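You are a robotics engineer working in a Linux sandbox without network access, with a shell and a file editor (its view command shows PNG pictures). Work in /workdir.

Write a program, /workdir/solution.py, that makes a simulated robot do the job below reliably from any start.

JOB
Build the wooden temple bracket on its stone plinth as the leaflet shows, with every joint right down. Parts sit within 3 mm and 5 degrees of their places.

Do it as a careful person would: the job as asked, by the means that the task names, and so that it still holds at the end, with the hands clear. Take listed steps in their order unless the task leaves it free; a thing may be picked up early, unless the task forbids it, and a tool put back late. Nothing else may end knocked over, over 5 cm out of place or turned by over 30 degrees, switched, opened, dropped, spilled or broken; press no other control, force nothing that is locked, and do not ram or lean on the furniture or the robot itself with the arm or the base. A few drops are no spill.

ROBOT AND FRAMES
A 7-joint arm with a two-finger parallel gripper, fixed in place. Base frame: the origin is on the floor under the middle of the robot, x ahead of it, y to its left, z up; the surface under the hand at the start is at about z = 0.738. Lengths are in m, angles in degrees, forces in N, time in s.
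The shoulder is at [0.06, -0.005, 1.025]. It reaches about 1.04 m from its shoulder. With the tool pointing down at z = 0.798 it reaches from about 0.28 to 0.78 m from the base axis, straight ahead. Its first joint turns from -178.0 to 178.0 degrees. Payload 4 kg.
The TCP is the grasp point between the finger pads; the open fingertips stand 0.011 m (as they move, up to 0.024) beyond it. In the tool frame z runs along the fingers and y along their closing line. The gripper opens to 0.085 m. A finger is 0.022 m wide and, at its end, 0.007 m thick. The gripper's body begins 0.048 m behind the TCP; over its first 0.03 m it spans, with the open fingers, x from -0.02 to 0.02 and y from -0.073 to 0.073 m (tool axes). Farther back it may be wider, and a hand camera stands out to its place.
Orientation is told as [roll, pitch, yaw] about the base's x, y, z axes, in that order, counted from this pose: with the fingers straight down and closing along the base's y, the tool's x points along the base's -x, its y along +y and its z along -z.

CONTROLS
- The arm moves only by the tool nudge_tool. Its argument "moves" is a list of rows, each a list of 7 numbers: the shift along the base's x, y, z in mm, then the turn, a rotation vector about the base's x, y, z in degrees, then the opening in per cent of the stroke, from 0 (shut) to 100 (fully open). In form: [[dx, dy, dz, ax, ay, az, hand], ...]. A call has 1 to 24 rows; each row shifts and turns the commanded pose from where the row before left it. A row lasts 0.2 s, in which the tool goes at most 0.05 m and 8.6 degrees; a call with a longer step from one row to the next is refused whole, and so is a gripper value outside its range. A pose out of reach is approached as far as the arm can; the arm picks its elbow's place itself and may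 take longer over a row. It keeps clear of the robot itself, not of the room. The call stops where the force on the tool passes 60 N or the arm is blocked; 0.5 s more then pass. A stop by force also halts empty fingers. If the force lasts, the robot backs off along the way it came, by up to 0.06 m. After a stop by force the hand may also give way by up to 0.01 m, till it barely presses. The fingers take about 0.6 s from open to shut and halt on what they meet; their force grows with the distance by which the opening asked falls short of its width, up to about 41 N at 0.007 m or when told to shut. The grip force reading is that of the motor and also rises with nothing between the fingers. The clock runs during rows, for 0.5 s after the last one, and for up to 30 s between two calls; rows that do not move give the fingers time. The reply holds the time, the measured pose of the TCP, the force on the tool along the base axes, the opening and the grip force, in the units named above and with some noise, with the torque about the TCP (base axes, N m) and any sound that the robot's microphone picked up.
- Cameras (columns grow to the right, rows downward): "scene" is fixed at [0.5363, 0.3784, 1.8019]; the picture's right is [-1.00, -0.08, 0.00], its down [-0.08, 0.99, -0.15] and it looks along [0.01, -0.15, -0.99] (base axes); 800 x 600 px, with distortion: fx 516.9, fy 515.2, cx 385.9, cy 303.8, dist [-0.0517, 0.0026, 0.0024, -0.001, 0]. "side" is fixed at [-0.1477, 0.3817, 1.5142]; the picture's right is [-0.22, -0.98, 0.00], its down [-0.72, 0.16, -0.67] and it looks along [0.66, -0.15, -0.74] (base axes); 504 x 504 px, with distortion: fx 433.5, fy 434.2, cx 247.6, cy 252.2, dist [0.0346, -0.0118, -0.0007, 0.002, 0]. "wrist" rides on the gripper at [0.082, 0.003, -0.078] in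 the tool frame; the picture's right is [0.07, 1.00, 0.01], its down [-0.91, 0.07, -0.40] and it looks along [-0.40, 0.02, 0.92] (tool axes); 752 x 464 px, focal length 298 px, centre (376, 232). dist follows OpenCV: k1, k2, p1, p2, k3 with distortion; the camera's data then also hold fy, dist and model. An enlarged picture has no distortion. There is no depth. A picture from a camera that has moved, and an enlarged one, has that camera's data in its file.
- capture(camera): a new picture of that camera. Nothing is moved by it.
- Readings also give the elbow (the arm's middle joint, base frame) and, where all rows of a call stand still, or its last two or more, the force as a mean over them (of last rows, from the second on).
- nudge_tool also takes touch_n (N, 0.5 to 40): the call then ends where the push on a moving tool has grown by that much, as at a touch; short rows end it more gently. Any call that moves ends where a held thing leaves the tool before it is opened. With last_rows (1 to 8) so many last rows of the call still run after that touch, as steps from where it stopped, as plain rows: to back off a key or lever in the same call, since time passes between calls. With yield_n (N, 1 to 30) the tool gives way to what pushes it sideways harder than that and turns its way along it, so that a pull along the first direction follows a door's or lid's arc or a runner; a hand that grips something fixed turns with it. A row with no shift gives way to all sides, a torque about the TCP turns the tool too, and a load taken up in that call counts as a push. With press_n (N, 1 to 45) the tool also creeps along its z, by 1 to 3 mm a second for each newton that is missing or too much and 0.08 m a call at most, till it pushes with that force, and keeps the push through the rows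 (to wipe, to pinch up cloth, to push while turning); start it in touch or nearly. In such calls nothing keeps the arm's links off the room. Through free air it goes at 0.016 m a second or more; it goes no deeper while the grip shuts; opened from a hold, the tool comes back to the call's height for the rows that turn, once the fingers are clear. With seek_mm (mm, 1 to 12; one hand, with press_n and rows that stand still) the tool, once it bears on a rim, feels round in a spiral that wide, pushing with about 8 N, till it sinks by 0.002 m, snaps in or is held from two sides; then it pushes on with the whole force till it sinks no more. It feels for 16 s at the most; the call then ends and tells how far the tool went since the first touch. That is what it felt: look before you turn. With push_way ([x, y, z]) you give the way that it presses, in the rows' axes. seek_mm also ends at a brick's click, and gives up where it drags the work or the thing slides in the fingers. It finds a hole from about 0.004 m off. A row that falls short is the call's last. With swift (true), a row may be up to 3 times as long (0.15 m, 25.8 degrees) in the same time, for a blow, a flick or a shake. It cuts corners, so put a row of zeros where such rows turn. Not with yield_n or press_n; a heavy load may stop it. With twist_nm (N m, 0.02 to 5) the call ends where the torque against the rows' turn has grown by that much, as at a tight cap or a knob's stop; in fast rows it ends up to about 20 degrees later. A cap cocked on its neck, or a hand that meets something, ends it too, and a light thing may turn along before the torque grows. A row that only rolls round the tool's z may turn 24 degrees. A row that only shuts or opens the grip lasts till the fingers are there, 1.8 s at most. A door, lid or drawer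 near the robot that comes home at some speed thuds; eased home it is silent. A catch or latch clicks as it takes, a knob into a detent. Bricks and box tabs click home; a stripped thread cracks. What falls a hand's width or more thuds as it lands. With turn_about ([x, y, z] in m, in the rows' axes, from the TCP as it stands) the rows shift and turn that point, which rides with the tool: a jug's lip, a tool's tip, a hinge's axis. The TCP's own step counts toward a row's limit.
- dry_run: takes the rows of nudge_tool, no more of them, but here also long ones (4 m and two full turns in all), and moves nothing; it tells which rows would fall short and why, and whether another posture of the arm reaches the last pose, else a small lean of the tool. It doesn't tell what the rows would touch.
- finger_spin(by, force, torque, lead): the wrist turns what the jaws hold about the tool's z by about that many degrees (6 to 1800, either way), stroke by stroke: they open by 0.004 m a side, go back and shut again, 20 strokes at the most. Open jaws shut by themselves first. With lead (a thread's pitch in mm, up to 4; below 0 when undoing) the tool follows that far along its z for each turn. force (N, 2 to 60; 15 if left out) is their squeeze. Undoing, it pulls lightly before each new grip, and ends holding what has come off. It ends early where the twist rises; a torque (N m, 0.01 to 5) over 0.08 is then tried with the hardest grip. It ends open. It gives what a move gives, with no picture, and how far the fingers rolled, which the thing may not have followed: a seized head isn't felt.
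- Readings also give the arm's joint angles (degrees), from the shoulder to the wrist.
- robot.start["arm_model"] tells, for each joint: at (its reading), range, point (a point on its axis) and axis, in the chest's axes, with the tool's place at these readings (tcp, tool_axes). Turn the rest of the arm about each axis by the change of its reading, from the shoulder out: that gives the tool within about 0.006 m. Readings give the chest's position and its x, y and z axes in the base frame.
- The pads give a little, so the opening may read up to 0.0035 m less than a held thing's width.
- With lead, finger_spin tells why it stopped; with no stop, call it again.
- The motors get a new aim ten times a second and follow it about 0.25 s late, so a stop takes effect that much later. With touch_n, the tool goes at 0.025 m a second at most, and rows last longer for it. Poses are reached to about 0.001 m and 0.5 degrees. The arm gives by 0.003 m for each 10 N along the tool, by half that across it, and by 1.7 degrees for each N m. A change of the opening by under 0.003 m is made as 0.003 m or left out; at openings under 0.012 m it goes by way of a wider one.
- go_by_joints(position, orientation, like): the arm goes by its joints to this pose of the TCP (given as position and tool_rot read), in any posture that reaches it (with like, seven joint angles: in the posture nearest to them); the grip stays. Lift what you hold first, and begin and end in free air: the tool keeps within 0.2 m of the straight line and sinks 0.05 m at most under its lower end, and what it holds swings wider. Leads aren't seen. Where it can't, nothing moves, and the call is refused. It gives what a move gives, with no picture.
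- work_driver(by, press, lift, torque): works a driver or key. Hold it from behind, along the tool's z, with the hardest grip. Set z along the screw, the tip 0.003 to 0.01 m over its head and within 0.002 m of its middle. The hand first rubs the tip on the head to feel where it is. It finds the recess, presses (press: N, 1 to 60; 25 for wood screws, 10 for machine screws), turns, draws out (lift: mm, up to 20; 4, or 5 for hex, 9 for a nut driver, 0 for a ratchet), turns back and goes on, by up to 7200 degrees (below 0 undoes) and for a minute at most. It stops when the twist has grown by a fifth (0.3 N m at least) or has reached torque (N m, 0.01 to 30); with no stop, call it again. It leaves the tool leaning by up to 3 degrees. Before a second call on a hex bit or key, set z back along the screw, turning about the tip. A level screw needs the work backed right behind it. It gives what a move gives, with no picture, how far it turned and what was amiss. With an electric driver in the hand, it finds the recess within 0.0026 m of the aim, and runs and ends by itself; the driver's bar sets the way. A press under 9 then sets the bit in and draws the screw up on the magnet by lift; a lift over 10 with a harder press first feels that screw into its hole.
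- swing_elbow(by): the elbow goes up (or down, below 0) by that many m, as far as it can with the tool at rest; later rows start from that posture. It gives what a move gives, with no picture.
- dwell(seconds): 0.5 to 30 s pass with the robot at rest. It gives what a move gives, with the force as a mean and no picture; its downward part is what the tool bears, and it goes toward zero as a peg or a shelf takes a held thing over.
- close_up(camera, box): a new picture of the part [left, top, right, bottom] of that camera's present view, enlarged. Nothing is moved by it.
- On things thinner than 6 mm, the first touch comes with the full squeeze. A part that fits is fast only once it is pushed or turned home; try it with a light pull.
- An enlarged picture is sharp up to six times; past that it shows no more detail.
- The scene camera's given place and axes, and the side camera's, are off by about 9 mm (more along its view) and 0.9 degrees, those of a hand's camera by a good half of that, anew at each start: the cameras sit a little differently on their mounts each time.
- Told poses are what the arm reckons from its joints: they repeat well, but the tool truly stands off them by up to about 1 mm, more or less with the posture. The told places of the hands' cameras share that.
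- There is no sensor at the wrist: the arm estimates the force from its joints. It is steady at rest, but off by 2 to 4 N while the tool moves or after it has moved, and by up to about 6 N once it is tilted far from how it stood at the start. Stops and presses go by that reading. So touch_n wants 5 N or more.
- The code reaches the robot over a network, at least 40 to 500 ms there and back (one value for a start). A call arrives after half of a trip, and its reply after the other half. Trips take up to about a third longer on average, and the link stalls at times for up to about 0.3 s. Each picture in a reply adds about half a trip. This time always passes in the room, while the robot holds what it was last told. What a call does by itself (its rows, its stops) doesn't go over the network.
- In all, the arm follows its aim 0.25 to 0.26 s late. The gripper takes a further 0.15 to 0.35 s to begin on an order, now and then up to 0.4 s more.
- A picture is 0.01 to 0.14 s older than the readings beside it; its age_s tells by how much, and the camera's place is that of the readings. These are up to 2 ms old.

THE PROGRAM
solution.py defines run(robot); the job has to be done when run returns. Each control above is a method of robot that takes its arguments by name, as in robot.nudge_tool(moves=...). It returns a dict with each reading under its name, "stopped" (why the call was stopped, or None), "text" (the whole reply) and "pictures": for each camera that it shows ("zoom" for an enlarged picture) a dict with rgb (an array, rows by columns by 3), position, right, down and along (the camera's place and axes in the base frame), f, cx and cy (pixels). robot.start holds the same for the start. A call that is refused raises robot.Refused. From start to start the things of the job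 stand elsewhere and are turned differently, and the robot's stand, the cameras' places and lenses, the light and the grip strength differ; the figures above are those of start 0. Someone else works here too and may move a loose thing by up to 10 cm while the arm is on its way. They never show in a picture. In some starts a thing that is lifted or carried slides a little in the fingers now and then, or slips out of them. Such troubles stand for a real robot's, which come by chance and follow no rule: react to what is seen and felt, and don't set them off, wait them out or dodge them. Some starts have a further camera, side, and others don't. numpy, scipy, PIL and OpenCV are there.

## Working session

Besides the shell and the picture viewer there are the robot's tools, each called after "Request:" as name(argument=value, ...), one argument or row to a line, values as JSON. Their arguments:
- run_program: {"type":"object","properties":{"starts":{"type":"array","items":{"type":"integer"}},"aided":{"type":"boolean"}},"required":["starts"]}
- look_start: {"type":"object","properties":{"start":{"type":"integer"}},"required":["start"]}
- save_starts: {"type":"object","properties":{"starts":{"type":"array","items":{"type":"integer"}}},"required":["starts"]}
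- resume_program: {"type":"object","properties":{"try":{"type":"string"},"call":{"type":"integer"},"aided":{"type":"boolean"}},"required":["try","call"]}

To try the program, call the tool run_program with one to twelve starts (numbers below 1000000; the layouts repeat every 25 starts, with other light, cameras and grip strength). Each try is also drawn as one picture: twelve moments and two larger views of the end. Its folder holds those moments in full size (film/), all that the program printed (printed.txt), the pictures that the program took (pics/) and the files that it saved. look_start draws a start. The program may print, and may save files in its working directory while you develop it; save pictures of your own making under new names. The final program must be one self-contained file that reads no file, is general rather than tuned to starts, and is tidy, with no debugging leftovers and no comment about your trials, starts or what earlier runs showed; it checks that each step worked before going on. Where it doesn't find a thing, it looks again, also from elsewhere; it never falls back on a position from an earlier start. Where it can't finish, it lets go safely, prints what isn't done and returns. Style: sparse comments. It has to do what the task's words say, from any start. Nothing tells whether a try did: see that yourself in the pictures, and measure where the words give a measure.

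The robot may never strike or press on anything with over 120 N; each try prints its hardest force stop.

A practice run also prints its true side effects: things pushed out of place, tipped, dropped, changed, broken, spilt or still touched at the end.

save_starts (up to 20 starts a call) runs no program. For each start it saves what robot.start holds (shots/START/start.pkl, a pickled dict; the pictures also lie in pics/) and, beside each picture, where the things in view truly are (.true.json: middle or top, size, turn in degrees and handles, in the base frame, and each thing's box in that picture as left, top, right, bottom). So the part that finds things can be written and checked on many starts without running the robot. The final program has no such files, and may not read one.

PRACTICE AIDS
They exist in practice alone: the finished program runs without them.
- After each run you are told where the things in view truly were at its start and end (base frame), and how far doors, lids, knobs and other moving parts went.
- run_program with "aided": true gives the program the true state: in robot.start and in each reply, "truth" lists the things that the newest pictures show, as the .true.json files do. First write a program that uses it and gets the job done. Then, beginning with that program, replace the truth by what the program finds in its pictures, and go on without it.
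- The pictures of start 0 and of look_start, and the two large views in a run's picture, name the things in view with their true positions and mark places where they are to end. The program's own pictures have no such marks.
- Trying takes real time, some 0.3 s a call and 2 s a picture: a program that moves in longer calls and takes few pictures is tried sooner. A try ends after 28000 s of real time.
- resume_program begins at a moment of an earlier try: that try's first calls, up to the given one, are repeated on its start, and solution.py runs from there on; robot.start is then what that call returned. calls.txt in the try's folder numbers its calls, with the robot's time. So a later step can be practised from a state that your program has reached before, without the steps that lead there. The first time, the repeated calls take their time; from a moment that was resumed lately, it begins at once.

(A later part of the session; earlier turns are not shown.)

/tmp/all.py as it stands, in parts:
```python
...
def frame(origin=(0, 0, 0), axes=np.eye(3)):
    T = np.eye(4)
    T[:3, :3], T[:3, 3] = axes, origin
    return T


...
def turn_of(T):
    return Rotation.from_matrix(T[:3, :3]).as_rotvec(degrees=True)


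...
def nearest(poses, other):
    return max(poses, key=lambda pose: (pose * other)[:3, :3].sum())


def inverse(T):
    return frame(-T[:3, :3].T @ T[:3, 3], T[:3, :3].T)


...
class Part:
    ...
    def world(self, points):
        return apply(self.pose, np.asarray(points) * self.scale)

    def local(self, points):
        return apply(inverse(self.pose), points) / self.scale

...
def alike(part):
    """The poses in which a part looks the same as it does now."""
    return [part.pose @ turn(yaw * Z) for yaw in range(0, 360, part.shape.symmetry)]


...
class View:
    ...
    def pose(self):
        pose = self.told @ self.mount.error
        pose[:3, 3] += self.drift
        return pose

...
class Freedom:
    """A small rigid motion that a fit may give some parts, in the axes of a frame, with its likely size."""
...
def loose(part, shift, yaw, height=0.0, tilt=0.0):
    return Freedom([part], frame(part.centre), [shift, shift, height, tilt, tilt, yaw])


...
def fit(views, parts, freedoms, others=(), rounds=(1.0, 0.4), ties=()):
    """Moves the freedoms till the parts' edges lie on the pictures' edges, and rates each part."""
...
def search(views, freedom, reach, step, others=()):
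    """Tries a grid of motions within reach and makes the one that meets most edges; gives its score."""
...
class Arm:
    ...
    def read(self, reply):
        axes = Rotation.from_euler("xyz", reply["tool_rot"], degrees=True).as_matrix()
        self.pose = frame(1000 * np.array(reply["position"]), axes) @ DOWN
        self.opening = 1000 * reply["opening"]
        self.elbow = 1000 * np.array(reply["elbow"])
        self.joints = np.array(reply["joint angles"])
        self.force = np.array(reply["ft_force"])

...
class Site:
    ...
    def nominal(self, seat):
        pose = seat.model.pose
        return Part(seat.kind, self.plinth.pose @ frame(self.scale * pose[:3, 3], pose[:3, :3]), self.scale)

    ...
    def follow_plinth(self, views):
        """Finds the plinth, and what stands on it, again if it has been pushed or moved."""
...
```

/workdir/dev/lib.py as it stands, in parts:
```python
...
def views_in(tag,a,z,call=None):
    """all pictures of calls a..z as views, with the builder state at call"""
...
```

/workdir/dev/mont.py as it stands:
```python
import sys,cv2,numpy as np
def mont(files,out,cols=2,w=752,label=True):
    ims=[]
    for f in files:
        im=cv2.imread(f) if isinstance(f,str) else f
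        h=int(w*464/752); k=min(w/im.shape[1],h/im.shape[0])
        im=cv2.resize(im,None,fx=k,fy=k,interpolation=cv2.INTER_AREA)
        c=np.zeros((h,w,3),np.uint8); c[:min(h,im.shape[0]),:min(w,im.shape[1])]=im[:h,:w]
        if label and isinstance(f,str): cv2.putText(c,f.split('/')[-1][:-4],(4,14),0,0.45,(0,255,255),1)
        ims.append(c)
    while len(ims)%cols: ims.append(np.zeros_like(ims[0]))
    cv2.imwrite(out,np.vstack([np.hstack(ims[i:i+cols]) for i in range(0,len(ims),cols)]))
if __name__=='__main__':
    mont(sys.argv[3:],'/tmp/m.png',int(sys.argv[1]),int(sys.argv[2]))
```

```bash
cd /workdir; cat > dev/f.sh <<'E'
#!/bin/bash
awk -v a=$3 -v b=$4 '$1>=a && $1<=b {$2="";$3="";print}' /workdir/runs/$1_start$2/debug.txt | grep -Ev "${5:- held |elbow|row 1$}" | cut -c1-${6:-150}; echo
E
chmod +x dev/f.sh; dev/f.sh 026 32 350 412 | grep -v "gripped\|locate"; dev/f.sh 026 41 400 430| grep -v "gripped\|locate"; python dev/mont.py 3 500 runs/026_start32/v412_fitted*.jpg runs/026_start41/v430_fitted*.jpg
```

```text
352   tower [ 0.93 0.87 -0. ] 0.99 (0.98 1.00)
352   sits grooved block 0.98 93.50 [ 0.02 -0.01 -0.02] 0.00
352   SEATED grooved block [ 0.61 -1.03 -0. ] -0.34
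352   === plan blue beam [529.71 391.21 741.7 ] (4.50 9.49 0.00 [-28.46 0. 33.88])
361   sight ([ 0.15 -0.56 23.17] [-0.68 0.08 -0.23]) F [ 0.2 0.6 -2. ]
361   tower [ 0.12 0.63 -0. ] 0.94 (0.00)
364   sight ([ 0.39 -0.62 10.62] [-0.14 -0.1 0.28]) F [-2.1 1.3 -2.5]
366   sight ([-0.15 0.17 -0.32] [-0.1 -0.19 0.3 ]) F [-0.4 1.2 -0.9]
366   tower [-0.11 0.18 -0. ] 0.94 (0.00)
369   tower [-0.09 -0.29 -0. ] 0.92 (0.86 0.92)
369   sits blue beam 0.96 172.00 [ 0.2 -0.11 -0.91] -0.85
369   SEATED blue beam [-0.03 -1.2 0. ] -0.15
369   === plan blue beam [386.99 508.35 741.7 ] (7 9.49 15.00 [-32.18 -0. 28.54])
379   sight ([-0.55 0.7 23.82] [ 0.14 -0.92 0.35]) F [-2. 0.9 -1. ]
379   tower [-1.04 -1.32 -0. ] 0.87 (0.00)
382   sight ([-0.18 -0.25 9.47] [ 0.17 0.28 -0.15]) F [ 0.2 1.6 -0.9]
384   sight ([-0.46 -0.17 -0.2 ] [ 0.14 0.48 -0.16]) F [-1.2 0.8 0.5]
384   tower [-0.17 -0.24 -0. ] 0.93 (0.00)
387   tower [ 1.1 -0.17 -0. ] 0.88 (0.95 0.98)
387   sits blue beam 0.96 115.00 [ 0.13 0.06 -1.22] -0.57
387   SEATED blue beam [-0.38 -1.2 -0. ] -0.15
387   === plan green beam [428.82 360.93 741.7 ] (7 12.33 15.00 [-31.45 0. 25.79])
396   sight ([-0.15 -0.57 34.54] [ 0.13 -0.18 0.15]) F [ 0.1 1.3 -0.5]
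396   tower [ 1.75 0.44 -0. ] 0.85 (0.00 0.85 0.82)
399   sight ([ 0.53 0.16 21.92] [ 0.13 -0.23 0.15]) F [ 1.9 1.6 -0.9]
401   sight ([ 0.61 -0.43 1.04] [-0.06 -0.65 -0.37]) F [3.2 3. 1.5]
401   tower [0.44 1.19 0. ] 0.87 (0.92 0.65 0.12)
404   tower [-0.18 -1.04 -0. ] 0.85 (0.97 0.98 0.61 0.76)
404   sits green beam 0.83 105.00 [ 0.01 0.07 -0.23] 1.98
404   SEATED green beam [-0.19 -0.63 -0. ] -0.31
412   fitted 0.69 [-0.34 0.26 -0. ] ([-0.03 0.3 0.24] [-0.22 -0.1 0.41] [ 0.26 -0.21 0.49]) (0.52 0.98 0.93 0.82 0.68 0.86 0.92 0.76 0.68 0.93 0.90 0.
412   sits green beam 0.95 378.00 [-0.39 0.15 0.42] 2.87
412   sits blue beam 0.92 472.00 [-0.22 0.13 -0.19] 1.55
412   sits blue beam 0.33 493.00 [-0.14 -0.14 -0.68] -0.48
412   sits green beam 0.94 379.00 [-0.39 0.15 0.42] 0.88
412   TROUBLE unseat green beam 0.94
412   sits blue beam 0.93 464.75 [-0.36 0.35 0.68] 1.41
412   TROUBLE unseat blue beam 0.93
412   === staging green beam [696.33 290.6 909.08] 2.69 ([621.99 74.61 741.7 ] 0.00 7 12.33 15.19 [0. 0. 1.])

400   sight ([ 0.62 -0.15 -0.06] [-0.46 -0.01 -0.1 ]) F [2.4 0.7 1.1]
400   tower [-0.01 0.14 -0. ] 0.92 (0.74)
403   tower [ 0.49 -0.59 -0. ] 0.91 (0.97 0.91)
403   sits blue beam 0.97 108.25 [ 0.08 -0.15 -1.1 ] -0.15
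403   SEATED blue beam [ 0.39 2.85 -0. ] -0.44
403   === plan green beam [355.02 431.08 746.97] (7 13.77 15.00 [-34.85 0. 25.61])
414   sight ([ 0.86 0.98 36.83] [-0.07 0.11 0.04]) F [2.3 0.6 0.7]
414   tower [ 0.42 -0.03 0. ] 0.89 (0.00 0.97 1.00)
417   sight ([ 0.87 0.2 24.75] [-0.11 -0.44 0.03]) F [ 4.6 -0.7 -0.7]
419   sight ([ 0.93 -0.07 1. ] [-0.24 -0.76 -0.29]) F [2.5 0.3 1.3]
419   tower [-0.35 0.01 -0. ] 0.94 (0.90 0.96 0.00)
422   tower [ 0.34 -1.22 -0. ] 0.92 (1.00 0.99 0.94 0.00)
422   sits green beam 0.84 95.00 [ 0.3 0.26 -0.5 ] 1.55
422   SEATED green beam [-2.7 0.03 0. ] 0.56
430   fitted 0.67 [-0.86 -0.01 -0. ] ([-0.39 0.3 0.79] [ 0.23 -0.47 0.81] [0.18 0.17 0. ]) (0.54 0.89 0.97 0.68 0.86 0.90 0.79 0.82 0.92 0.81 0.92 0.8
430   sits green beam 0.94 331.50 [0.59 0.79 0.14] 2.92
430   sits blue beam 0.37 436.00 [-0.31 0.48 -0.97] 3.02
430   sits green beam 0.94 331.75 [0.59 0.79 0.14] 0.92
430   TROUBLE unseat green beam 0.94
430   sits blue beam 0.93 440.00 [-0.29 -0.06 -1.06] -0.52
430   TROUBLE unseat blue beam 0.93
430   sits blue beam 0.93 482.75 [ 0.14 -0.03 -0.17] 2.41
430   TROUBLE no blue beam can be got at
430   examine [544.63 241.23 934.33] (blue beam)
```

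View /tmp/m.png

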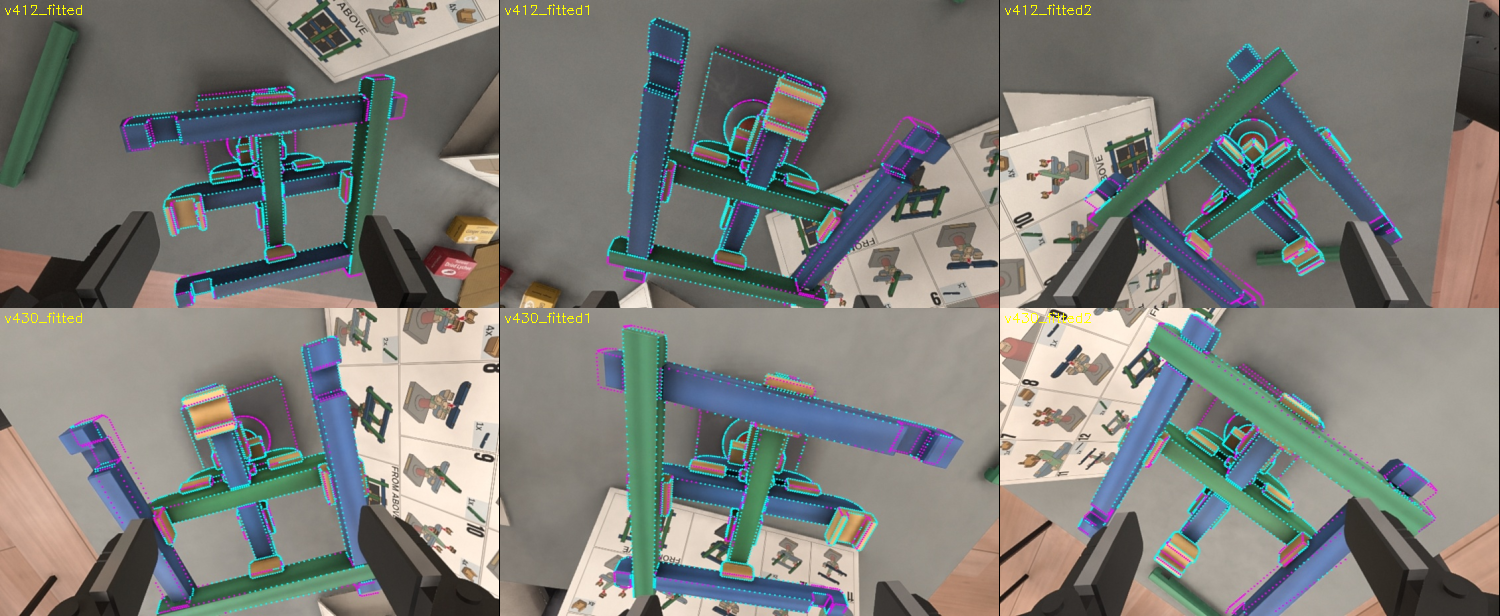

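```bash
cd /workdir; cat > /tmp/s.py <<'E'
exec(open('/workdir/dev/lib.py').read())
for tag,a,z in [('26:32',404,412),('26:41',422,430)]:
    b,V=views_in(tag,a+1,z,a); views=list(V.values())
    pre={s:s.part.pose.copy() for s in b.seats if s.part}
    b.follow_plinth(views)
    S=b.seats; out={}
    for k in (18,19,20):
        part=S[k-1].part if False else None
    idx=[k for k,s in enumerate(S) if s.part and (s.step>=10 or s.step in(8,9))]
    for k in idx:
        p=S[k].part; others=[q for q in b.parts if q is not p]
        if p.kind=='blue beam': search(views, Freedom([p], frame(p.centre, p.pose[:3, :3]), [1] * 6), [7,4,7,10,9,3], 2.0, others)
        fit(views,[p],[loose(p,2,2,2,2)],others)
        N=b.nominal(S[k]); T=inverse(N.pose)@nearest(alike(p),N.pose); T0=inverse(N.pose)@pre[S[k]]
        print(k,p.kind,'%.2f'%p.quality,T[:3,3],turn_of(T),'| before',T0[:2,3],turn_of(T0)[2].round(2))
    g=S[18].part
    for k in (16,17):
        p=S[k].part
        n=min((g.local(p.world([x,0,15])) for x in (-82,82)),key=lambda v:abs(v[1]))
        print('lap',k,(n-[np.sign(n[0])*82,0,15])*g.scale)
E
python /tmp/s.py; python - <<'E'
import glob,re,numpy as np
R=[]
for f in glob.glob('/workdir/runs/02[1236]*/debug.txt'):
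    kind=None;first=False
    for l in open(f):
        if '=== plan' in l or '=== staging' in l: kind=l.split('===')[1].split('[')[0]; first=True
        if ' held [' in l:
            v=list(map(float,re.findall(r'-?\d+\.\d*',l.split('held')[1])))
            if max(map(abs,v[:3]))>2 or abs(v[4])>2.2: print(f[14:26],l.split()[0],kind,first,v[:6])
            first=False
E
```

```text
10 long blue arm 0.90 [-0.48  0.64 -0.19] [-0.05  0.13 -0.05] | before [-0.11  1.13] 0.03
11 long green arm 0.92 [ 0.75  0.39 -0.14] [-0.34 -0.11  0.35] | before [0.85 0.26] 0.28
12 grooved block 0.92 [0.77 0.2  0.07] [ 0.17 -0.56 -0.13] | before [1.22 0.2 ] -0.16
13 grooved block 0.86 [ 0.96  0.43 -0.1 ] [ 0.26 -0.04 -0.33] | before [ 1.37 -0.18] -0.57
14 grooved block 0.88 [ 0.91 -0.47  0.74] [ 0.99 -5.61 -2.29] | before [ 0.03 -0.66] -1.96
15 grooved block 0.86 [ 0.11 -0.32  0.11] [ 0.21 -0.37 -0.1 ] | before [-0.36 -1.03] 0.3
16 blue beam 0.93 [ 0.28 -0.39  0.77] [ 0.66 -6.43 -2.35] | before [-0.98 -0.63] -1.59
17 blue beam 0.92 [ 0.16 -0.48 -0.19] [ 0.27 -0.97 -0.4 ] | before [-0.63 -0.94] -0.07
18 green beam 0.95 [0.13 0.11 0.46] [ 2.49 -1.22 -0.25] | before [-0.18 -0.6 ] -0.31
lap 16 [ -2.74  -0.33 -10.04]
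lap 17 [ 0.15  0.04 -0.32]
10 long blue arm 0.91 [-1.08 -1.6  -0.26] [-0.23  0.22 -0.23] | before [-1.05 -2.37] -0.01
11 long green arm 0.87 [-1.41  1.   -0.15] [ 0.37  0.1  -0.36] | before [-2.74  1.02] -0.28
12 grooved block 0.82 [-1.78  0.87 -0.08] [0.73 0.46 0.74] | before [-2.37  0.74] 0.51
13 grooved block 0.86 [-1.01  0.8   0.25] [ 0.38  0.53 -0.9 ] | before [-1.96  1.11] -1.06
14 grooved block 0.87 [0.24 2.22 0.27] [-0.47 -1.19  0.2 ] | before [0.09 3.25] 0.24
15 grooved block 0.90 [1.49 1.94 0.93] [-0.55 -4.88 -0.06] | before [1.16 2.53] -0.46
16 blue beam 0.94 [ 0.86  2.19 -0.17] [-0.91 -1.24  0.34] | before [1.14 3.34] 0.34
17 blue beam 0.93 [0.48 2.21 0.99] [ 0.1  -5.83  0.2 ] | before [-1.34  2.89] -0.26
18 green beam 0.94 [-1.48  0.47  0.13] [1.77 1.27 0.61] | before [-2.86  0.03] 0.56
lap 16 [-0.75 -0.41 -0.27]
lap 17 [-0.56 -0.   -9.96]
022_start17/ 128  plan short green arm  True [-2.13, 0.31, 1.76, 0.01, -3.29, -0.09]
022_start17/ 265  plan long green arm  True [-0.75, 0.28, 3.01, 0.0, -2.03, 0.03]
022_start17/ 352  plan blue beam  True [0.63, 0.33, 3.24, 0.01, 3.54, -0.02]
026_start31/ 444  plan green beam  False [-2.15, 0.0, -1.06, 0.0, -0.58, -0.0]
022_start23/ 305  plan long green arm  False [-0.64, 0.11, -1.99, -0.0, -4.47, -0.28]
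022_start23/ 308  plan long green arm  False [-0.86, -0.09, -2.18, -0.0, -2.21, 0.07]
022_start23/ 314  plan long green arm  False [-0.2, 0.16, -0.76, 0.01, -3.86, -0.15]
022_start23/ 325  plan long green arm  False [-0.22, 0.02, -1.39, 0.0, -2.72, -0.04]
022_start18/ 347  plan grooved block  True [-1.16, 0.3, 2.86, 0.01, 0.41, -0.02]
026_start28/ 135  plan small cross block  True [-1.1, 0.32, -0.71, -0.01, -2.72, 0.07]
026_start28/ 171  plan grooved block  True [-0.28, 0.31, 2.96, 0.0, 1.67, -0.04]
026_start28/ 224  plan long blue arm  True [-1.13, 0.22, 4.22, 0.02, -3.81, -0.09]
022_start15/ 119  plan short green arm  True [-1.51, 0.37, 1.6, -0.0, -3.0, 0.02]
022_start15/ 332  plan grooved block  True [-1.37, 0.42, 3.18, 0.02, 0.3, -0.06]
022_start15/ 386  plan green beam  True [-3.63, 0.15, -4.55, -0.01, -2.33, 0.1]
022_start24/ 428  plan grooved block  True [-0.45, 0.27, 5.02, -0.0, -0.34, 0.02]
022_start21/ 192  plan grooved block  True [-0.07, 0.47, 2.45, 0.0, -0.49, -0.0]
022_start20/ 114  plan short green arm  True [-1.61, 0.27, 1.72, -0.01, -2.98, 0.01]
022_start20/ 290  plan grooved block  True [-4.36, 0.36, -3.56, -0.0, -5.29, -0.01]
021_start6/d 99  plan short blue arm  True [-1.7, 0.17, 1.66, 0.03, -3.8, -0.13]
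021_start6/d 175  plan grooved block  True [0.09, 0.35, 2.82, -0.0, -0.15, 0.02]
022_start10/ 749  staging green beam  True [-4.09, -0.09, -6.07, -0.04, -15.24, 0.38]
023_start24/ 428  plan long blue arm  True [-1.58, 0.15, 3.4, 0.02, -3.25, -0.06]
023_start24/ 593  plan grooved block  False [0.41, 0.01, 0.44, -0.0, 2.34, 0.02]
026_start30/ 63  plan column  True [0.1, -0.08, 2.45, 0.09, 0.08, 0.05]
026_start30/ 299  plan grooved block  True [0.31, 0.1, 0.73, 0.02, 3.05, -0.03]
021_start1/d 249  plan long green arm  True [-2.79, -0.06, 3.42, 0.0, -2.44, 0.07]
021_start1/d 286  plan grooved block  True [-0.47, 0.38, 4.16, 0.0, 1.28, -0.02]
021_start1/d 381  plan blue beam  True [0.31, -0.23, 1.92, 0.0, 2.53, 0.12]
026_start47/ 179  plan grooved block  True [-0.86, 0.28, 2.76, -0.01, 0.5, -0.01]
026_start47/ 268  plan grooved block  True [-0.85, 0.33, 2.38, 0.0, 0.28, -0.03]
026_start47/ 573  plan green beam  True [0.15, 0.26, 2.14, 0.02, 1.63, -0.21]
026_start47/ 599  plan green beam  True [-4.98, 0.25, -2.25, 0.01, -0.51, -0.04]
021_start0/d 77  plan column  True [-0.41, 0.43, 3.85, 0.83, 0.22, -3.24]
026_start38/ 181  plan short blue arm  True [-1.87, 0.33, 2.58, -0.02, -3.76, 0.18]
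026_start38/ 199  plan short green arm  True [-1.32, 0.38, 2.04, -0.03, -2.8, 0.24]
026_start38/ 256  plan grooved block  True [-0.37, 0.28, 4.02, -0.0, 0.2, 0.05]
026_start38/ 581  plan blue beam  False [0.51, -0.26, 0.97, -0.02, 2.29, 0.24]
026_start38/ 672  plan blue beam  True [0.11, 0.39, 2.43, 0.0, 1.05, 0.06]
026_start27/ 203  plan short green arm  True [-1.89, 0.41, 1.15, -0.01, -3.47, -0.03]
026_start27/ 403  plan grooved block  True [-0.82, 0.47, 2.49, 0.03, 0.32, -0.06]
026_start27/ 575  plan green beam  True [-0.93, 0.33, 2.54, -0.01, 0.92, 0.1]
023_start15/ 158  plan small cross block  True [-2.15, 0.44, 5.66, -0.0, -0.4, 0.02]
023_start15/ 410  plan long green arm  False [-1.68, -0.25, 0.27, -0.01, -2.89, 0.14]
023_start15/ 413  plan long green arm  False [0.32, 0.29, -3.11, 0.02, -3.15, -0.18]
023_start23/ 530  plan long green arm  False [-0.58, 0.11, -1.87, -0.0, -5.05, -0.13]
023_start23/ 533  plan long green arm  False [-0.94, -0.09, -2.41, -0.01, -2.52, 0.08]
023_start23/ 539  plan long green arm  False [-0.18, 0.25, -2.12, 0.01, -3.08, -0.13]
023_start23/ 560  plan long green arm  False [-0.17, 0.08, -1.08, 0.01, -2.55, -0.05]
023_start23/ 569  plan long green arm  False [-0.03, 0.04, -1.68, 0.01, -2.61, -0.05]
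026_start25/ 261  plan long green arm  True [8.05, -0.04, 3.52, 0.0, 0.57, -0.03]
021_start8/d 94  plan column  True [-2.47, 0.83, 8.84, 0.1, -0.22, -2.01]
021_start8/d 498  plan grooved block  True [-1.49, 0.35, 3.55, 0.01, 0.58, -0.01]
021_start8/d 624  plan blue beam  True [0.49, 0.36, 1.88, 0.01, 2.63, -0.08]
021_start8/d 627  plan blue beam  False [0.28, 0.12, 2.05, 0.01, 1.22, -0.09]
```

```bash
cd /workdir; ls; ls dev src runs | head -120; wc -l src/*.py dev/x_*.py
```

```text
__pycache__
dev
pics
runs
shots
solution.py
src
start0
dev:
base0.py
build.sh
calls.py
clear.py
ed.py
ev.sh
f.sh
known0.pkl
known1.pkl
known12.pkl
known13.pkl
known16.pkl
known22.pkl
known4.pkl
known6.pkl
known7.pkl
known9.pkl
lib.py
mont.py
prof.py
resume.sh
t1.py
t2.py
t3.py
t4.py
t5.py
x_collect.py
x_debug.py
x_elbow.py
x_hand.py
x_state.py
x_trials.py

runs:
003_start2
004_start11
005_start11
006_start11
007_start0
007_start6
008_start1
008_start12
008_start13
008_start16
008_start22
008_start4
008_start7
008_start9
009_start1
010_start1
011_start1
012_start1
013_start1
014_start1
015_start0
015_start1
015_start2
015_start3
015_start4
015_start5
015_start6
015_start7
016_start0
016_start3
017_start0
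017_start8
018_start0
019_start0
020_start0
021_start0
021_start1
021_start2
021_start4
021_start6
021_start8
022_start10
022_start14
022_start15
022_start17
022_start18
022_start19
022_start20
022_start21
022_start23
022_start24
023_start10
023_start15
023_start23
023_start24
024_start10
025_start10
026_start25
026_start27
026_start28
026_start30
026_start31
026_start32
026_start34
026_start36
026_start37
026_start38
026_start41
026_start47

src:
a_geom.py
b_fit.py
c_arm.py
d_find.py
e_plan.py
f_site.py
g_build.py
z_run.py
   309 src/a_geom.py
   322 src/b_fit.py
   165 src/c_arm.py
   344 src/d_find.py
   192 src/e_plan.py
   435 src/f_site.py
   448 src/g_build.py
     4 src/z_run.py
    41 dev/x_collect.py
    57 dev/x_debug.py
    21 dev/x_elbow.py
    12 dev/x_hand.py
    27 dev/x_state.py
    22 dev/x_trials.py
  2399 total
```

```bash
cd /workdir; cat src/a_geom.py src/c_arm.py
```

```text
"""Builds the temple bracket on its plinth. Lengths are in mm, angles in degrees."""
import collections
import contextlib
import copy
import functools
import itertools

import cv2
import numpy as np
from scipy import ndimage
from scipy.optimize import least_squares
from scipy.spatial import ConvexHull, Delaunay, cKDTree
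from scipy.spatial.transform import Rotation

X, Y, Z = np.eye(3)
DEBUG = None


class Trouble(Exception):
    """A step that did not work."""


def unit(v):
    return v / (np.linalg.norm(v, axis=-1, keepdims=True) + 1e-12)


def wrap(angle, period=360.0):
    return (angle + period / 2) % period - period / 2


def heading(v):
    return np.degrees(np.arctan2(v[1], v[0]))


def frame(origin=(0, 0, 0), axes=np.eye(3)):
    T = np.eye(4)
    T[:3, :3], T[:3, 3] = axes, origin
    return T


def turn(vector):
    return frame(axes=cv2.Rodrigues(np.radians(np.asarray(vector, float)))[0])


def turn_of(T):
    return Rotation.from_matrix(T[:3, :3]).as_rotvec(degrees=True)


def turn_between(a, b):
    axis = np.cross(a, b)
    return turn(unit(axis) * heading([a @ b, np.linalg.norm(axis)]))


def nearest(poses, other):
    return max(poses, key=lambda pose: (pose * other)[:3, :3].sum())


def inverse(T):
    return frame(-T[:3, :3].T @ T[:3, 3], T[:3, :3].T)


def apply(T, points):
    return np.asarray(points, float) @ T[:3, :3].T + T[:3, 3]


def about(point, T):
    return frame(point) @ T @ frame(-np.asarray(point))


def raised(T, height):
    return frame(height * Z) @ T


def tilt_of(T):
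    return np.degrees(np.arccos(np.clip(T[2, 2], -1, 1)))


def levelled(T):
    return frame(T[:3, 3]) @ turn(heading(T[:, 0]) * Z)


def span(reach, step):
    n = int(round(reach / step))
    return np.arange(-n, n + 1) * step


def box(xs, ys, zs):
    return np.array(list(itertools.product(xs, ys, zs)), float)


class Solids:
    """A union of convex solids."""

    def __init__(self, solids):
        self.solids = [np.asarray(s, float) for s in solids]
        self.hulls = [ConvexHull(s) for s in self.solids]
        planes = [np.unique(h.equations.round(6), axis=0) for h in self.hulls]
        self.first = np.cumsum([0] + [len(p) for p in planes[:-1]])
        self.planes = np.vstack(planes)
        self.corners = np.vstack(self.solids)
        self.low, self.high = self.corners.min(0), self.corners.max(0)
        self.middle, self.bounds = (self.low + self.high) / 2, box(*zip(self.low, self.high))
        self.radius = np.linalg.norm(self.high - self.middle)

    def depths(self, points):
        return points @ self.planes[:, :3].T + self.planes[:, 3]

    def distance(self, points):
        return np.maximum.reduceat(self.depths(points), self.first, axis=1).min(1)

    def crossings(self, points, rays, grow):
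        """How far along each ray, as a share of it, the last solid ends; 0 where the ray meets none."""
        slope = rays @ self.planes[:, :3].T + 1e-12
        cut = (grow - self.depths(points)) / slope
        enter = np.maximum.reduceat(np.where(slope < 0, cut, 0), self.first, axis=1)
        leave = np.minimum.reduceat(np.where(slope > 0, cut, 1), self.first, axis=1)
        return (leave * (enter < leave)).max(1)

    def hides(self, points, eye, shrink):
        """Tells for each point whether the line from it to the eye passes through a solid."""
        rays = eye - points + 1e-9
        ends = (self.low + shrink - points) / rays, (self.high - shrink - points) / rays
        near = np.maximum(np.minimum(*ends).max(1), 0) < np.maximum(*ends).min(1)
        if near.any():
            near[near] = self.crossings(points[near], rays[near], -shrink) > 0
        return near


BEVELS = {"stone": 1.2, "red": 0.8, "wood": 0.2, "blue": 0.42, "green": 0.42}


class Shape(Solids):
    """A part's form at nominal size, with points along its edges for matching pictures."""

    def __init__(self, colour, symmetry, body, pegs=()):
        super().__init__(list(body) + list(pegs))
        self.colour, self.symmetry = colour, symmetry
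        self.body = Solids(body)
        self.spots = [(colour, self.face_points(self.body, 5.0))]
        self.spots += [("wood", self.face_points(Solids([one]), 2.0)) for one in pegs]
        self.is_bar = self.high[0] > 2 * self.high[1]
        point, way, left, right = np.concatenate([e for h in self.hulls for e in self.edges(h)], axis=1)
        ring = np.radians(np.arange(2.6, 360, 5))
        across = np.cross(way, left)
        filled = np.mean([self.distance(point + 0.05 * (np.cos(a) * left + np.sin(a) * across)) < 0
                          for a in ring], axis=0)
        real = (np.abs(filled - 0.5) > 0.01) & (filled < 0.95)
        self.points, self.ways, self.left, self.right = point[real], way[real], left[real], right[real]
        bend = (self.left * self.right).sum(1)
        self.sharp = bend < 0.8
        self.convex = filled[real] < 0.5
        bevelled = self.convex & self.sharp & (self.body.distance(self.points) < 0.01)
        bevel = (BEVELS[colour] * (1 - bend) * bevelled)[:, None]
        self.left_lip = bevel * unit(bend[:, None] * self.left - self.right)
        self.right_lip = bevel * unit(bend[:, None] * self.right - self.left)
        self.skin = np.vstack([self.corners, self.points[self.sharp], self.spots[0][1]])

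    def face_points(self, solids, step):
        points = solids.middle + box(*[span(half, step) for half in solids.high - solids.middle])
        depths = solids.depths(points)
        nearest = np.abs(depths - solids.distance(points)[:, None]).argmin(1)
        gap = depths[np.arange(len(points)), nearest]
        points = (points - gap[:, None] * solids.planes[nearest, :3])[np.abs(gap) <= step / 2]
        return points[np.abs(self.distance(points)) < 0.01]

    @staticmethod
    def edges(hull):
        normals = hull.equations[:, :3]
        for i, k in itertools.product(range(len(normals)), range(3)):
            j = hull.neighbors[i, k]
            if j > i and normals[i] @ normals[j] < 0.999:
                a, b = hull.points[np.delete(hull.simplices[i], k)]
                length = np.linalg.norm(b - a)
                n = int(round(min(length / 2, 2.5 * length ** 0.5)))
                if length > 2.2:
                    t = (np.arange(n)[:, None] + 0.75) / (n + 0.5)
                    yield np.array(np.broadcast_arrays(a + t * (b - a), unit(b - a), normals[i], normals[j]))


HALF, SLOT, CHAMFER = 9.0, 9.3, 1.2
INNER, OUTER = 43.0, 82.0
SLAB, BOSS = 26.0, 34.0


def stack(*levels):
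    return np.vstack([box((-r, r), (-r, r), [z]) for r, z in levels])


def drum(*levels):
    a = np.radians(np.arange(0, 360, 10))
    return np.vstack([np.c_[r * np.cos(a), r * np.sin(a), 0 * a + z] for r, z in levels])


def peg(x, half, low, high):
    return stack((half, low), (half, high - CHAMFER), (half - CHAMFER, high)) + x * X


def block(foot, half, waist, floor, top, crossed):
    def ear(inner, z):
        return box((inner, half) if crossed else (-half, half), (inner, half), [z])

    one = np.vstack([ear(SLOT, floor), ear(SLOT, top - CHAMFER), ear(SLOT + CHAMFER, top)])
    ears = [one * (x, y, 1) for x in ((1, -1) if crossed else (1,)) for y in (1, -1)]
    return Shape("wood", 90 if crossed else 180, [stack((foot, 0), (half, waist), (half, floor))] + ears)


def bar(colour, height, end, notches, pegs=()):
    """Blue bars are notched from above, green ones from below."""
    mouth, back = (height, 0) if colour == "blue" else (0, height)
    lip = mouth + CHAMFER * np.sign(back - mouth)

    def cheek(x, side):
        return [(x + side * SLOT, back), (x + side * SLOT, lip), (x + side * (SLOT + CHAMFER), mouth)]

    starts = [[(-x, z) for x, z in end]] + [cheek(x, 1) for x in notches]
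    stops = [cheek(x, -1) for x in notches] + [end]
    outlines = [a + b for a, b in zip(starts, stops)]
    outlines += [list(itertools.product((x - SLOT, x + SLOT), (back, height / 2))) for x in notches]
    body = [[(x, y, z) for x, z in outline for y in (-HALF, HALF)] for outline in outlines]
    return Shape(colour, 180, body, [peg(x, 4, height, height + 6) for x in pegs])


def bracket_arm(colour, half, pegs):
    end = [(half - x, z) for x, z in ((0, 24), (0, 16), (1.9, 10.7), (5.9, 5.9), (13, 1.85), (24, 0))]
    return bar(colour, 24, end, [0], pegs)


def beam(colour):
    return bar(colour, 20, [(106, 20), (106, 5), (102, 0)], [-OUTER, OUTER])


SHAPES = {
    "plinth": Shape("stone", 90, [stack((64.7, 2), (64.7, SLAB)), drum((34, SLAB), (34, 29.3), (33.4, 30.3), (26, BOSS))],
                    [peg(0, 8, BOSS, 48)]),
    "column": Shape("red", 90, [drum((19, 0), (19, 50), (18.7, 51), (18, 51.7), (17, 52))], [peg(0, 7, 52, 62)]),
    "large cross block": block(19, 26, 11, 18, 30, True),
    "small cross block": block(11.5, 15, 7, 12, 20, True),
    "grooved block": block(11.5, 15, 7, 12, 20, False),
    "short blue arm": bracket_arm("blue", 58, (-INNER, INNER)),
    "short green arm": bracket_arm("green", 58, (-INNER, 0, INNER)),
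    "long blue arm": bracket_arm("blue", 97, (-OUTER, OUTER)),
    "long green arm": bracket_arm("green", 97, (-OUTER, OUTER)),
    "blue beam": beam("blue"),
    "green beam": beam("green"),
}


class Part:
    def __init__(self, kind, pose, scale):
        self.kind, self.shape, self.pose, self.scale = kind, SHAPES[kind], pose, scale
        self.quality = self.evidence = 0.0

    def at(self, pose):
        return Part(self.kind, pose, self.scale)

    def world(self, points):
        return apply(self.pose, np.asarray(points) * self.scale)

    def local(self, points):
        return apply(inverse(self.pose), points) / self.scale

    @property
    def centre(self):
        return self.world(self.shape.middle)

    @property
    def corners(self):
        return self.world(self.shape.corners)

    @property
    def bounds(self):
        return self.world(self.shape.bounds)

    @property
    def radius(self):
        return self.scale * self.shape.radius

    def hides(self, points, eye):
        return self.shape.hides(self.local(points), self.local(eye), 0.15)


def alike(part):
    """The poses in which a part looks the same as it does now."""
    return [part.pose @ turn(yaw * Z) for yaw in range(0, 360, part.shape.symmetry)]


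def mismatch(part, other):
    return min(np.linalg.norm(part.at(pose).bounds - other.bounds, axis=1).max() for pose in alike(part))


def gap_between(part, other):
    return part.shape.distance(part.local(other.world(other.shape.skin))).min()


def fingertip(opening):
    """How far the fingertips stand beyond the TCP."""
    return np.sqrt(57 ** 2 - (opening / 2 - 5) ** 2) - 32.5


def finger_boxes(opening):
    def link(half, *outline):
        return np.array([(x, y, z) for x in (-half, half) for y, z in outline])

    y, tip = opening / 2, fingertip(opening)
    side = [box((-11, 11), (y, y + 7), (tip - 38, tip)),
            box((-7.5, 7.5), (y + 7, y + 14), (tip - 38, tip - 6.5)),
            link(14, (y, tip - 37), (y + 15, tip - 37), (y + 31, tip - 47), (69, -68), (42, -85), (y, tip - 56)),
            link(20, (y, tip - 56), (y + 11, tip - 56), (24, -85), (0, -85), (0, -48))]
    return side + [b * (1, -1, 1) for b in side]


DOWN = np.diag([-1.0, 1, -1, 1])
STROKE = 85.0


def pointing(position, yaw, pitch=0.0):
    """A tool pose; a positive pitch brings the camera to the upper side."""
    return frame(position) @ turn(yaw * Z) @ DOWN @ turn(pitch * Y)


def limb(a, b, radius):
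    way = unit(b - a)
    side = unit(np.cross(way, way[[1, 2, 0]] * (1, -2, 3)))
    ring = [radius * apply(turn(angle * way), side) for angle in range(0, 360, 45)]
    return np.vstack([a + ring, b + ring])


class Arm:
    def __init__(self, robot):
        self.robot = robot
        start = robot.start
        model = start["arm_model"]
        joints = 1000 * (np.vstack([model["point"], model["tcp"]])[1::2] + start["chest position"])
        self.shoulder = joints[0]
        self.upper, self.fore, self.hand = np.linalg.norm(np.diff(joints, axis=0), axis=1)
        self.reach = self.upper + self.fore - 13
        self.mounts = {name: Mount() for name in start["pictures"]}
        self.read(start)
        self.aim, self.asked, self.strained = self.pose, self.opening, False
        self.first = {name: self.view(name, picture) for name, picture in start["pictures"].items()}
        self.camera = inverse(self.pose) @ self.first["wrist"].told
        lens = self.camera[:3, 3] + box((-21, 20), (-24, 24), (-42, 0))
        self.housing = Solids([limb(-102 * Z, -240 * Z, 42), limb(-235 * Z, -(self.hand + 45) * Z, 58),
                               box((-56, 20), (-19, 19), (-124, -83)), box((0, 80), (-46, 46), (-170, -138)),
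                               np.vstack([lens, box([30], (-15, 15), (-132, -112))])])
        self.forearm = Solids([limb(0 * Z, self.fore * Z, 70)])

    def read(self, reply):
        axes = Rotation.from_euler("xyz", reply["tool_rot"], degrees=True).as_matrix()
        self.pose = frame(1000 * np.array(reply["position"]), axes) @ DOWN
        self.opening = 1000 * reply["opening"]
        self.elbow = 1000 * np.array(reply["elbow"])
        self.joints = np.array(reply["joint angles"])
        self.force = np.array(reply["ft_force"])

    def wrist(self, tool):
        return apply(tool, -self.hand * Z)

    def posture(self, tool):
        """The elbow's place and the last joint's angle with the elbow up, or None out of reach."""
        line = self.wrist(tool) - self.shoulder
        length = np.linalg.norm(line)
        if not 270 < length < self.reach or np.hypot(*line[:2]) < 215 or np.hypot(*tool[:2, 3]) < 330:
            return None
        along = (self.upper ** 2 - self.fore ** 2 + length ** 2) / (2 * length)
        up = unit(Z - line * line[2] / length ** 2)
        elbow = line * along / length + up * np.sqrt(self.upper ** 2 - along ** 2)
        forearm = unit(line - elbow)
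        hinge = np.cross(forearm, tool[:3, 2])
        if not -0.38 < forearm @ tool[:3, 2] < 0.98 or hinge @ np.cross(Z, line) < 0:
            return None
        return self.shoulder + elbow, heading([-hinge @ tool[:3, 1], hinge @ tool[:3, 0]])

    def leaned(self, tool, most, pivot=None):
        """The pose itself where it is in reach, else tipped by as little as will do."""
        pivot = tool[:3, 3] if pivot is None else pivot
        axis = unit(np.cross(tool[:3, 2], pivot - self.shoulder) * (1, 1, 0))
        for angle in sorted(span(most, 0.5 if most < 20 else 1.5), key=abs):
            pose = about(pivot, turn(angle * axis)) @ tool
            if self.posture(pose):
                return pose
        return None

    def follow(self, poses, opening=None, pace=40.0, rest=0, **options):
        """Goes through the poses; tells whether the tool came to the last one unhindered."""
        if opening is not None:
            self.asked = opening
        hand = float(np.clip(100 * self.asked / STROKE, 0, 100))
        rows = []
        for a, b in zip([self.aim] + poses, poses):
            step = np.r_[b[:3, 3] - a[:3, 3], turn_of(b @ inverse(a))]
            n = 1 + int(max(np.linalg.norm(step[:3]) / pace, np.linalg.norm(step[3:]) / 8.5))
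            rows += [(step / n).tolist() + [hand]] * n
            self.aim = b
        rows += [[0.0] * 6 + [hand]] * rest
        for k in range(0, len(rows), 24):
            reply = self.robot.nudge_tool(moves=rows[k:k + 24], **options)
            self.read(reply)
            short = "out of reach" in reply["text"]
            self.strained |= short
            if reply["stopped"] or short:
                DEBUG and DEBUG('stopped', reply['stopped'], self.force)
                self.aim = self.pose
                return False
        # The commanded pose creeps on long ways, so the reckoning leans on the reading.
        share = min(1.0, 0.3 + np.abs(rows)[:, :6].sum() / 150)
        twist = turn(0.3 * turn_of(inverse(self.aim) @ self.pose))
        self.aim = frame(share * (self.pose - self.aim)[:3, 3]) @ self.aim @ twist
        return True

    def home_in(self, tool, tolerance, pace=8.0):
        """Goes to a pose near by, and corrects what is left till the reading is within the tolerance."""
        for _ in range(4):
            if not self.follow([tool], pace=pace, rest=1):
                raise Trouble("the hand was stopped on its way")
            if np.linalg.norm((self.pose - tool)[:3, 3] * (1, 1, 0.5)) < tolerance:
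                return

    def grip(self, opening):
        return self.follow([], opening, rest=2)

    def sags(self):
        """Whether the hand's turns have swung the elbow far aside."""
        posture = self.posture(self.pose)
        return bool(posture) and posture[0][2] - self.elbow[2] > 90

    def raise_elbow(self):
        with contextlib.suppress(self.robot.Refused):
            DEBUG and DEBUG('!! elbow', self.joints, self.pose[:3, 3])
            self.read(self.robot.swing_elbow(by=0.3))
            DEBUG and DEBUG('!! elbow', self.joints, self.pose[:3, 3])

    def jump(self, tool):
        """Goes by the joints to a pose in free air, with the elbow up."""
        like = [heading(self.wrist(tool) - self.shoulder), 30, 0, 80, 0, 65, self.posture(tool)[1]]
        angles = Rotation.from_matrix((tool @ DOWN)[:3, :3]).as_euler("xyz", degrees=True)
        self.read(self.robot.go_by_joints(position=(tool[:3, 3] / 1000).tolist(), orientation=angles.tolist(),
                                          like=[float(angle) for angle in like]))
        self.aim, self.strained = tool, False

    def view(self, camera, picture):
        solids = [apply(self.pose, b) for b in finger_boxes(self.opening)]
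        if camera != "wrist":
            wrist = self.wrist(self.pose)
            solids += [limb(self.shoulder, self.elbow, 60), limb(self.elbow, wrist, 60),
                       limb(apply(self.pose, -70 * Z), apply(self.pose, -(self.hand + 50) * Z), 58),
                       apply(self.pose, box((0, 105), (-35, 35), (-190, -60)))]
        return View(picture, self.mounts[camera], Solids(solids))

    def picture(self, camera, window=None):
        if window is None:
            picture = self.robot.capture(camera=camera)["pictures"][camera]
        else:
            picture = self.robot.close_up(camera=camera, box=[int(edge) for edge in window])["pictures"]["zoom"]
        if camera == "wrist":
            self.pose = told_pose(picture) @ inverse(self.camera)
        return self.view(camera, picture)

    def preview(self, camera, tool):
        """What a camera would have in sight with the tool at that pose."""
        view = copy.copy(self.first[camera])
        view.screen, view.drift = None, np.zeros(3)
        if camera == "wrist":
            view.told = tool @ self.camera
        return view

    def look(self, points, camera="wrist", border=8.0):
        """A picture, enlarged as far as it still holds the points."""
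        view = self.preview(camera, self.pose)
        pixels = view.project(np.vstack([points + step for step in box(*[(-border, border)] * 3)]))
        low, high = np.clip([pixels.min(0), pixels.max(0)], 0, view.size)
        half = view.size * max(((high - low) / view.size).max(), 1 / 6) / 2
        middle = np.clip((low + high) / 2, half, view.size - half)
        return self.picture(camera, np.r_[middle - half, middle + half])
```

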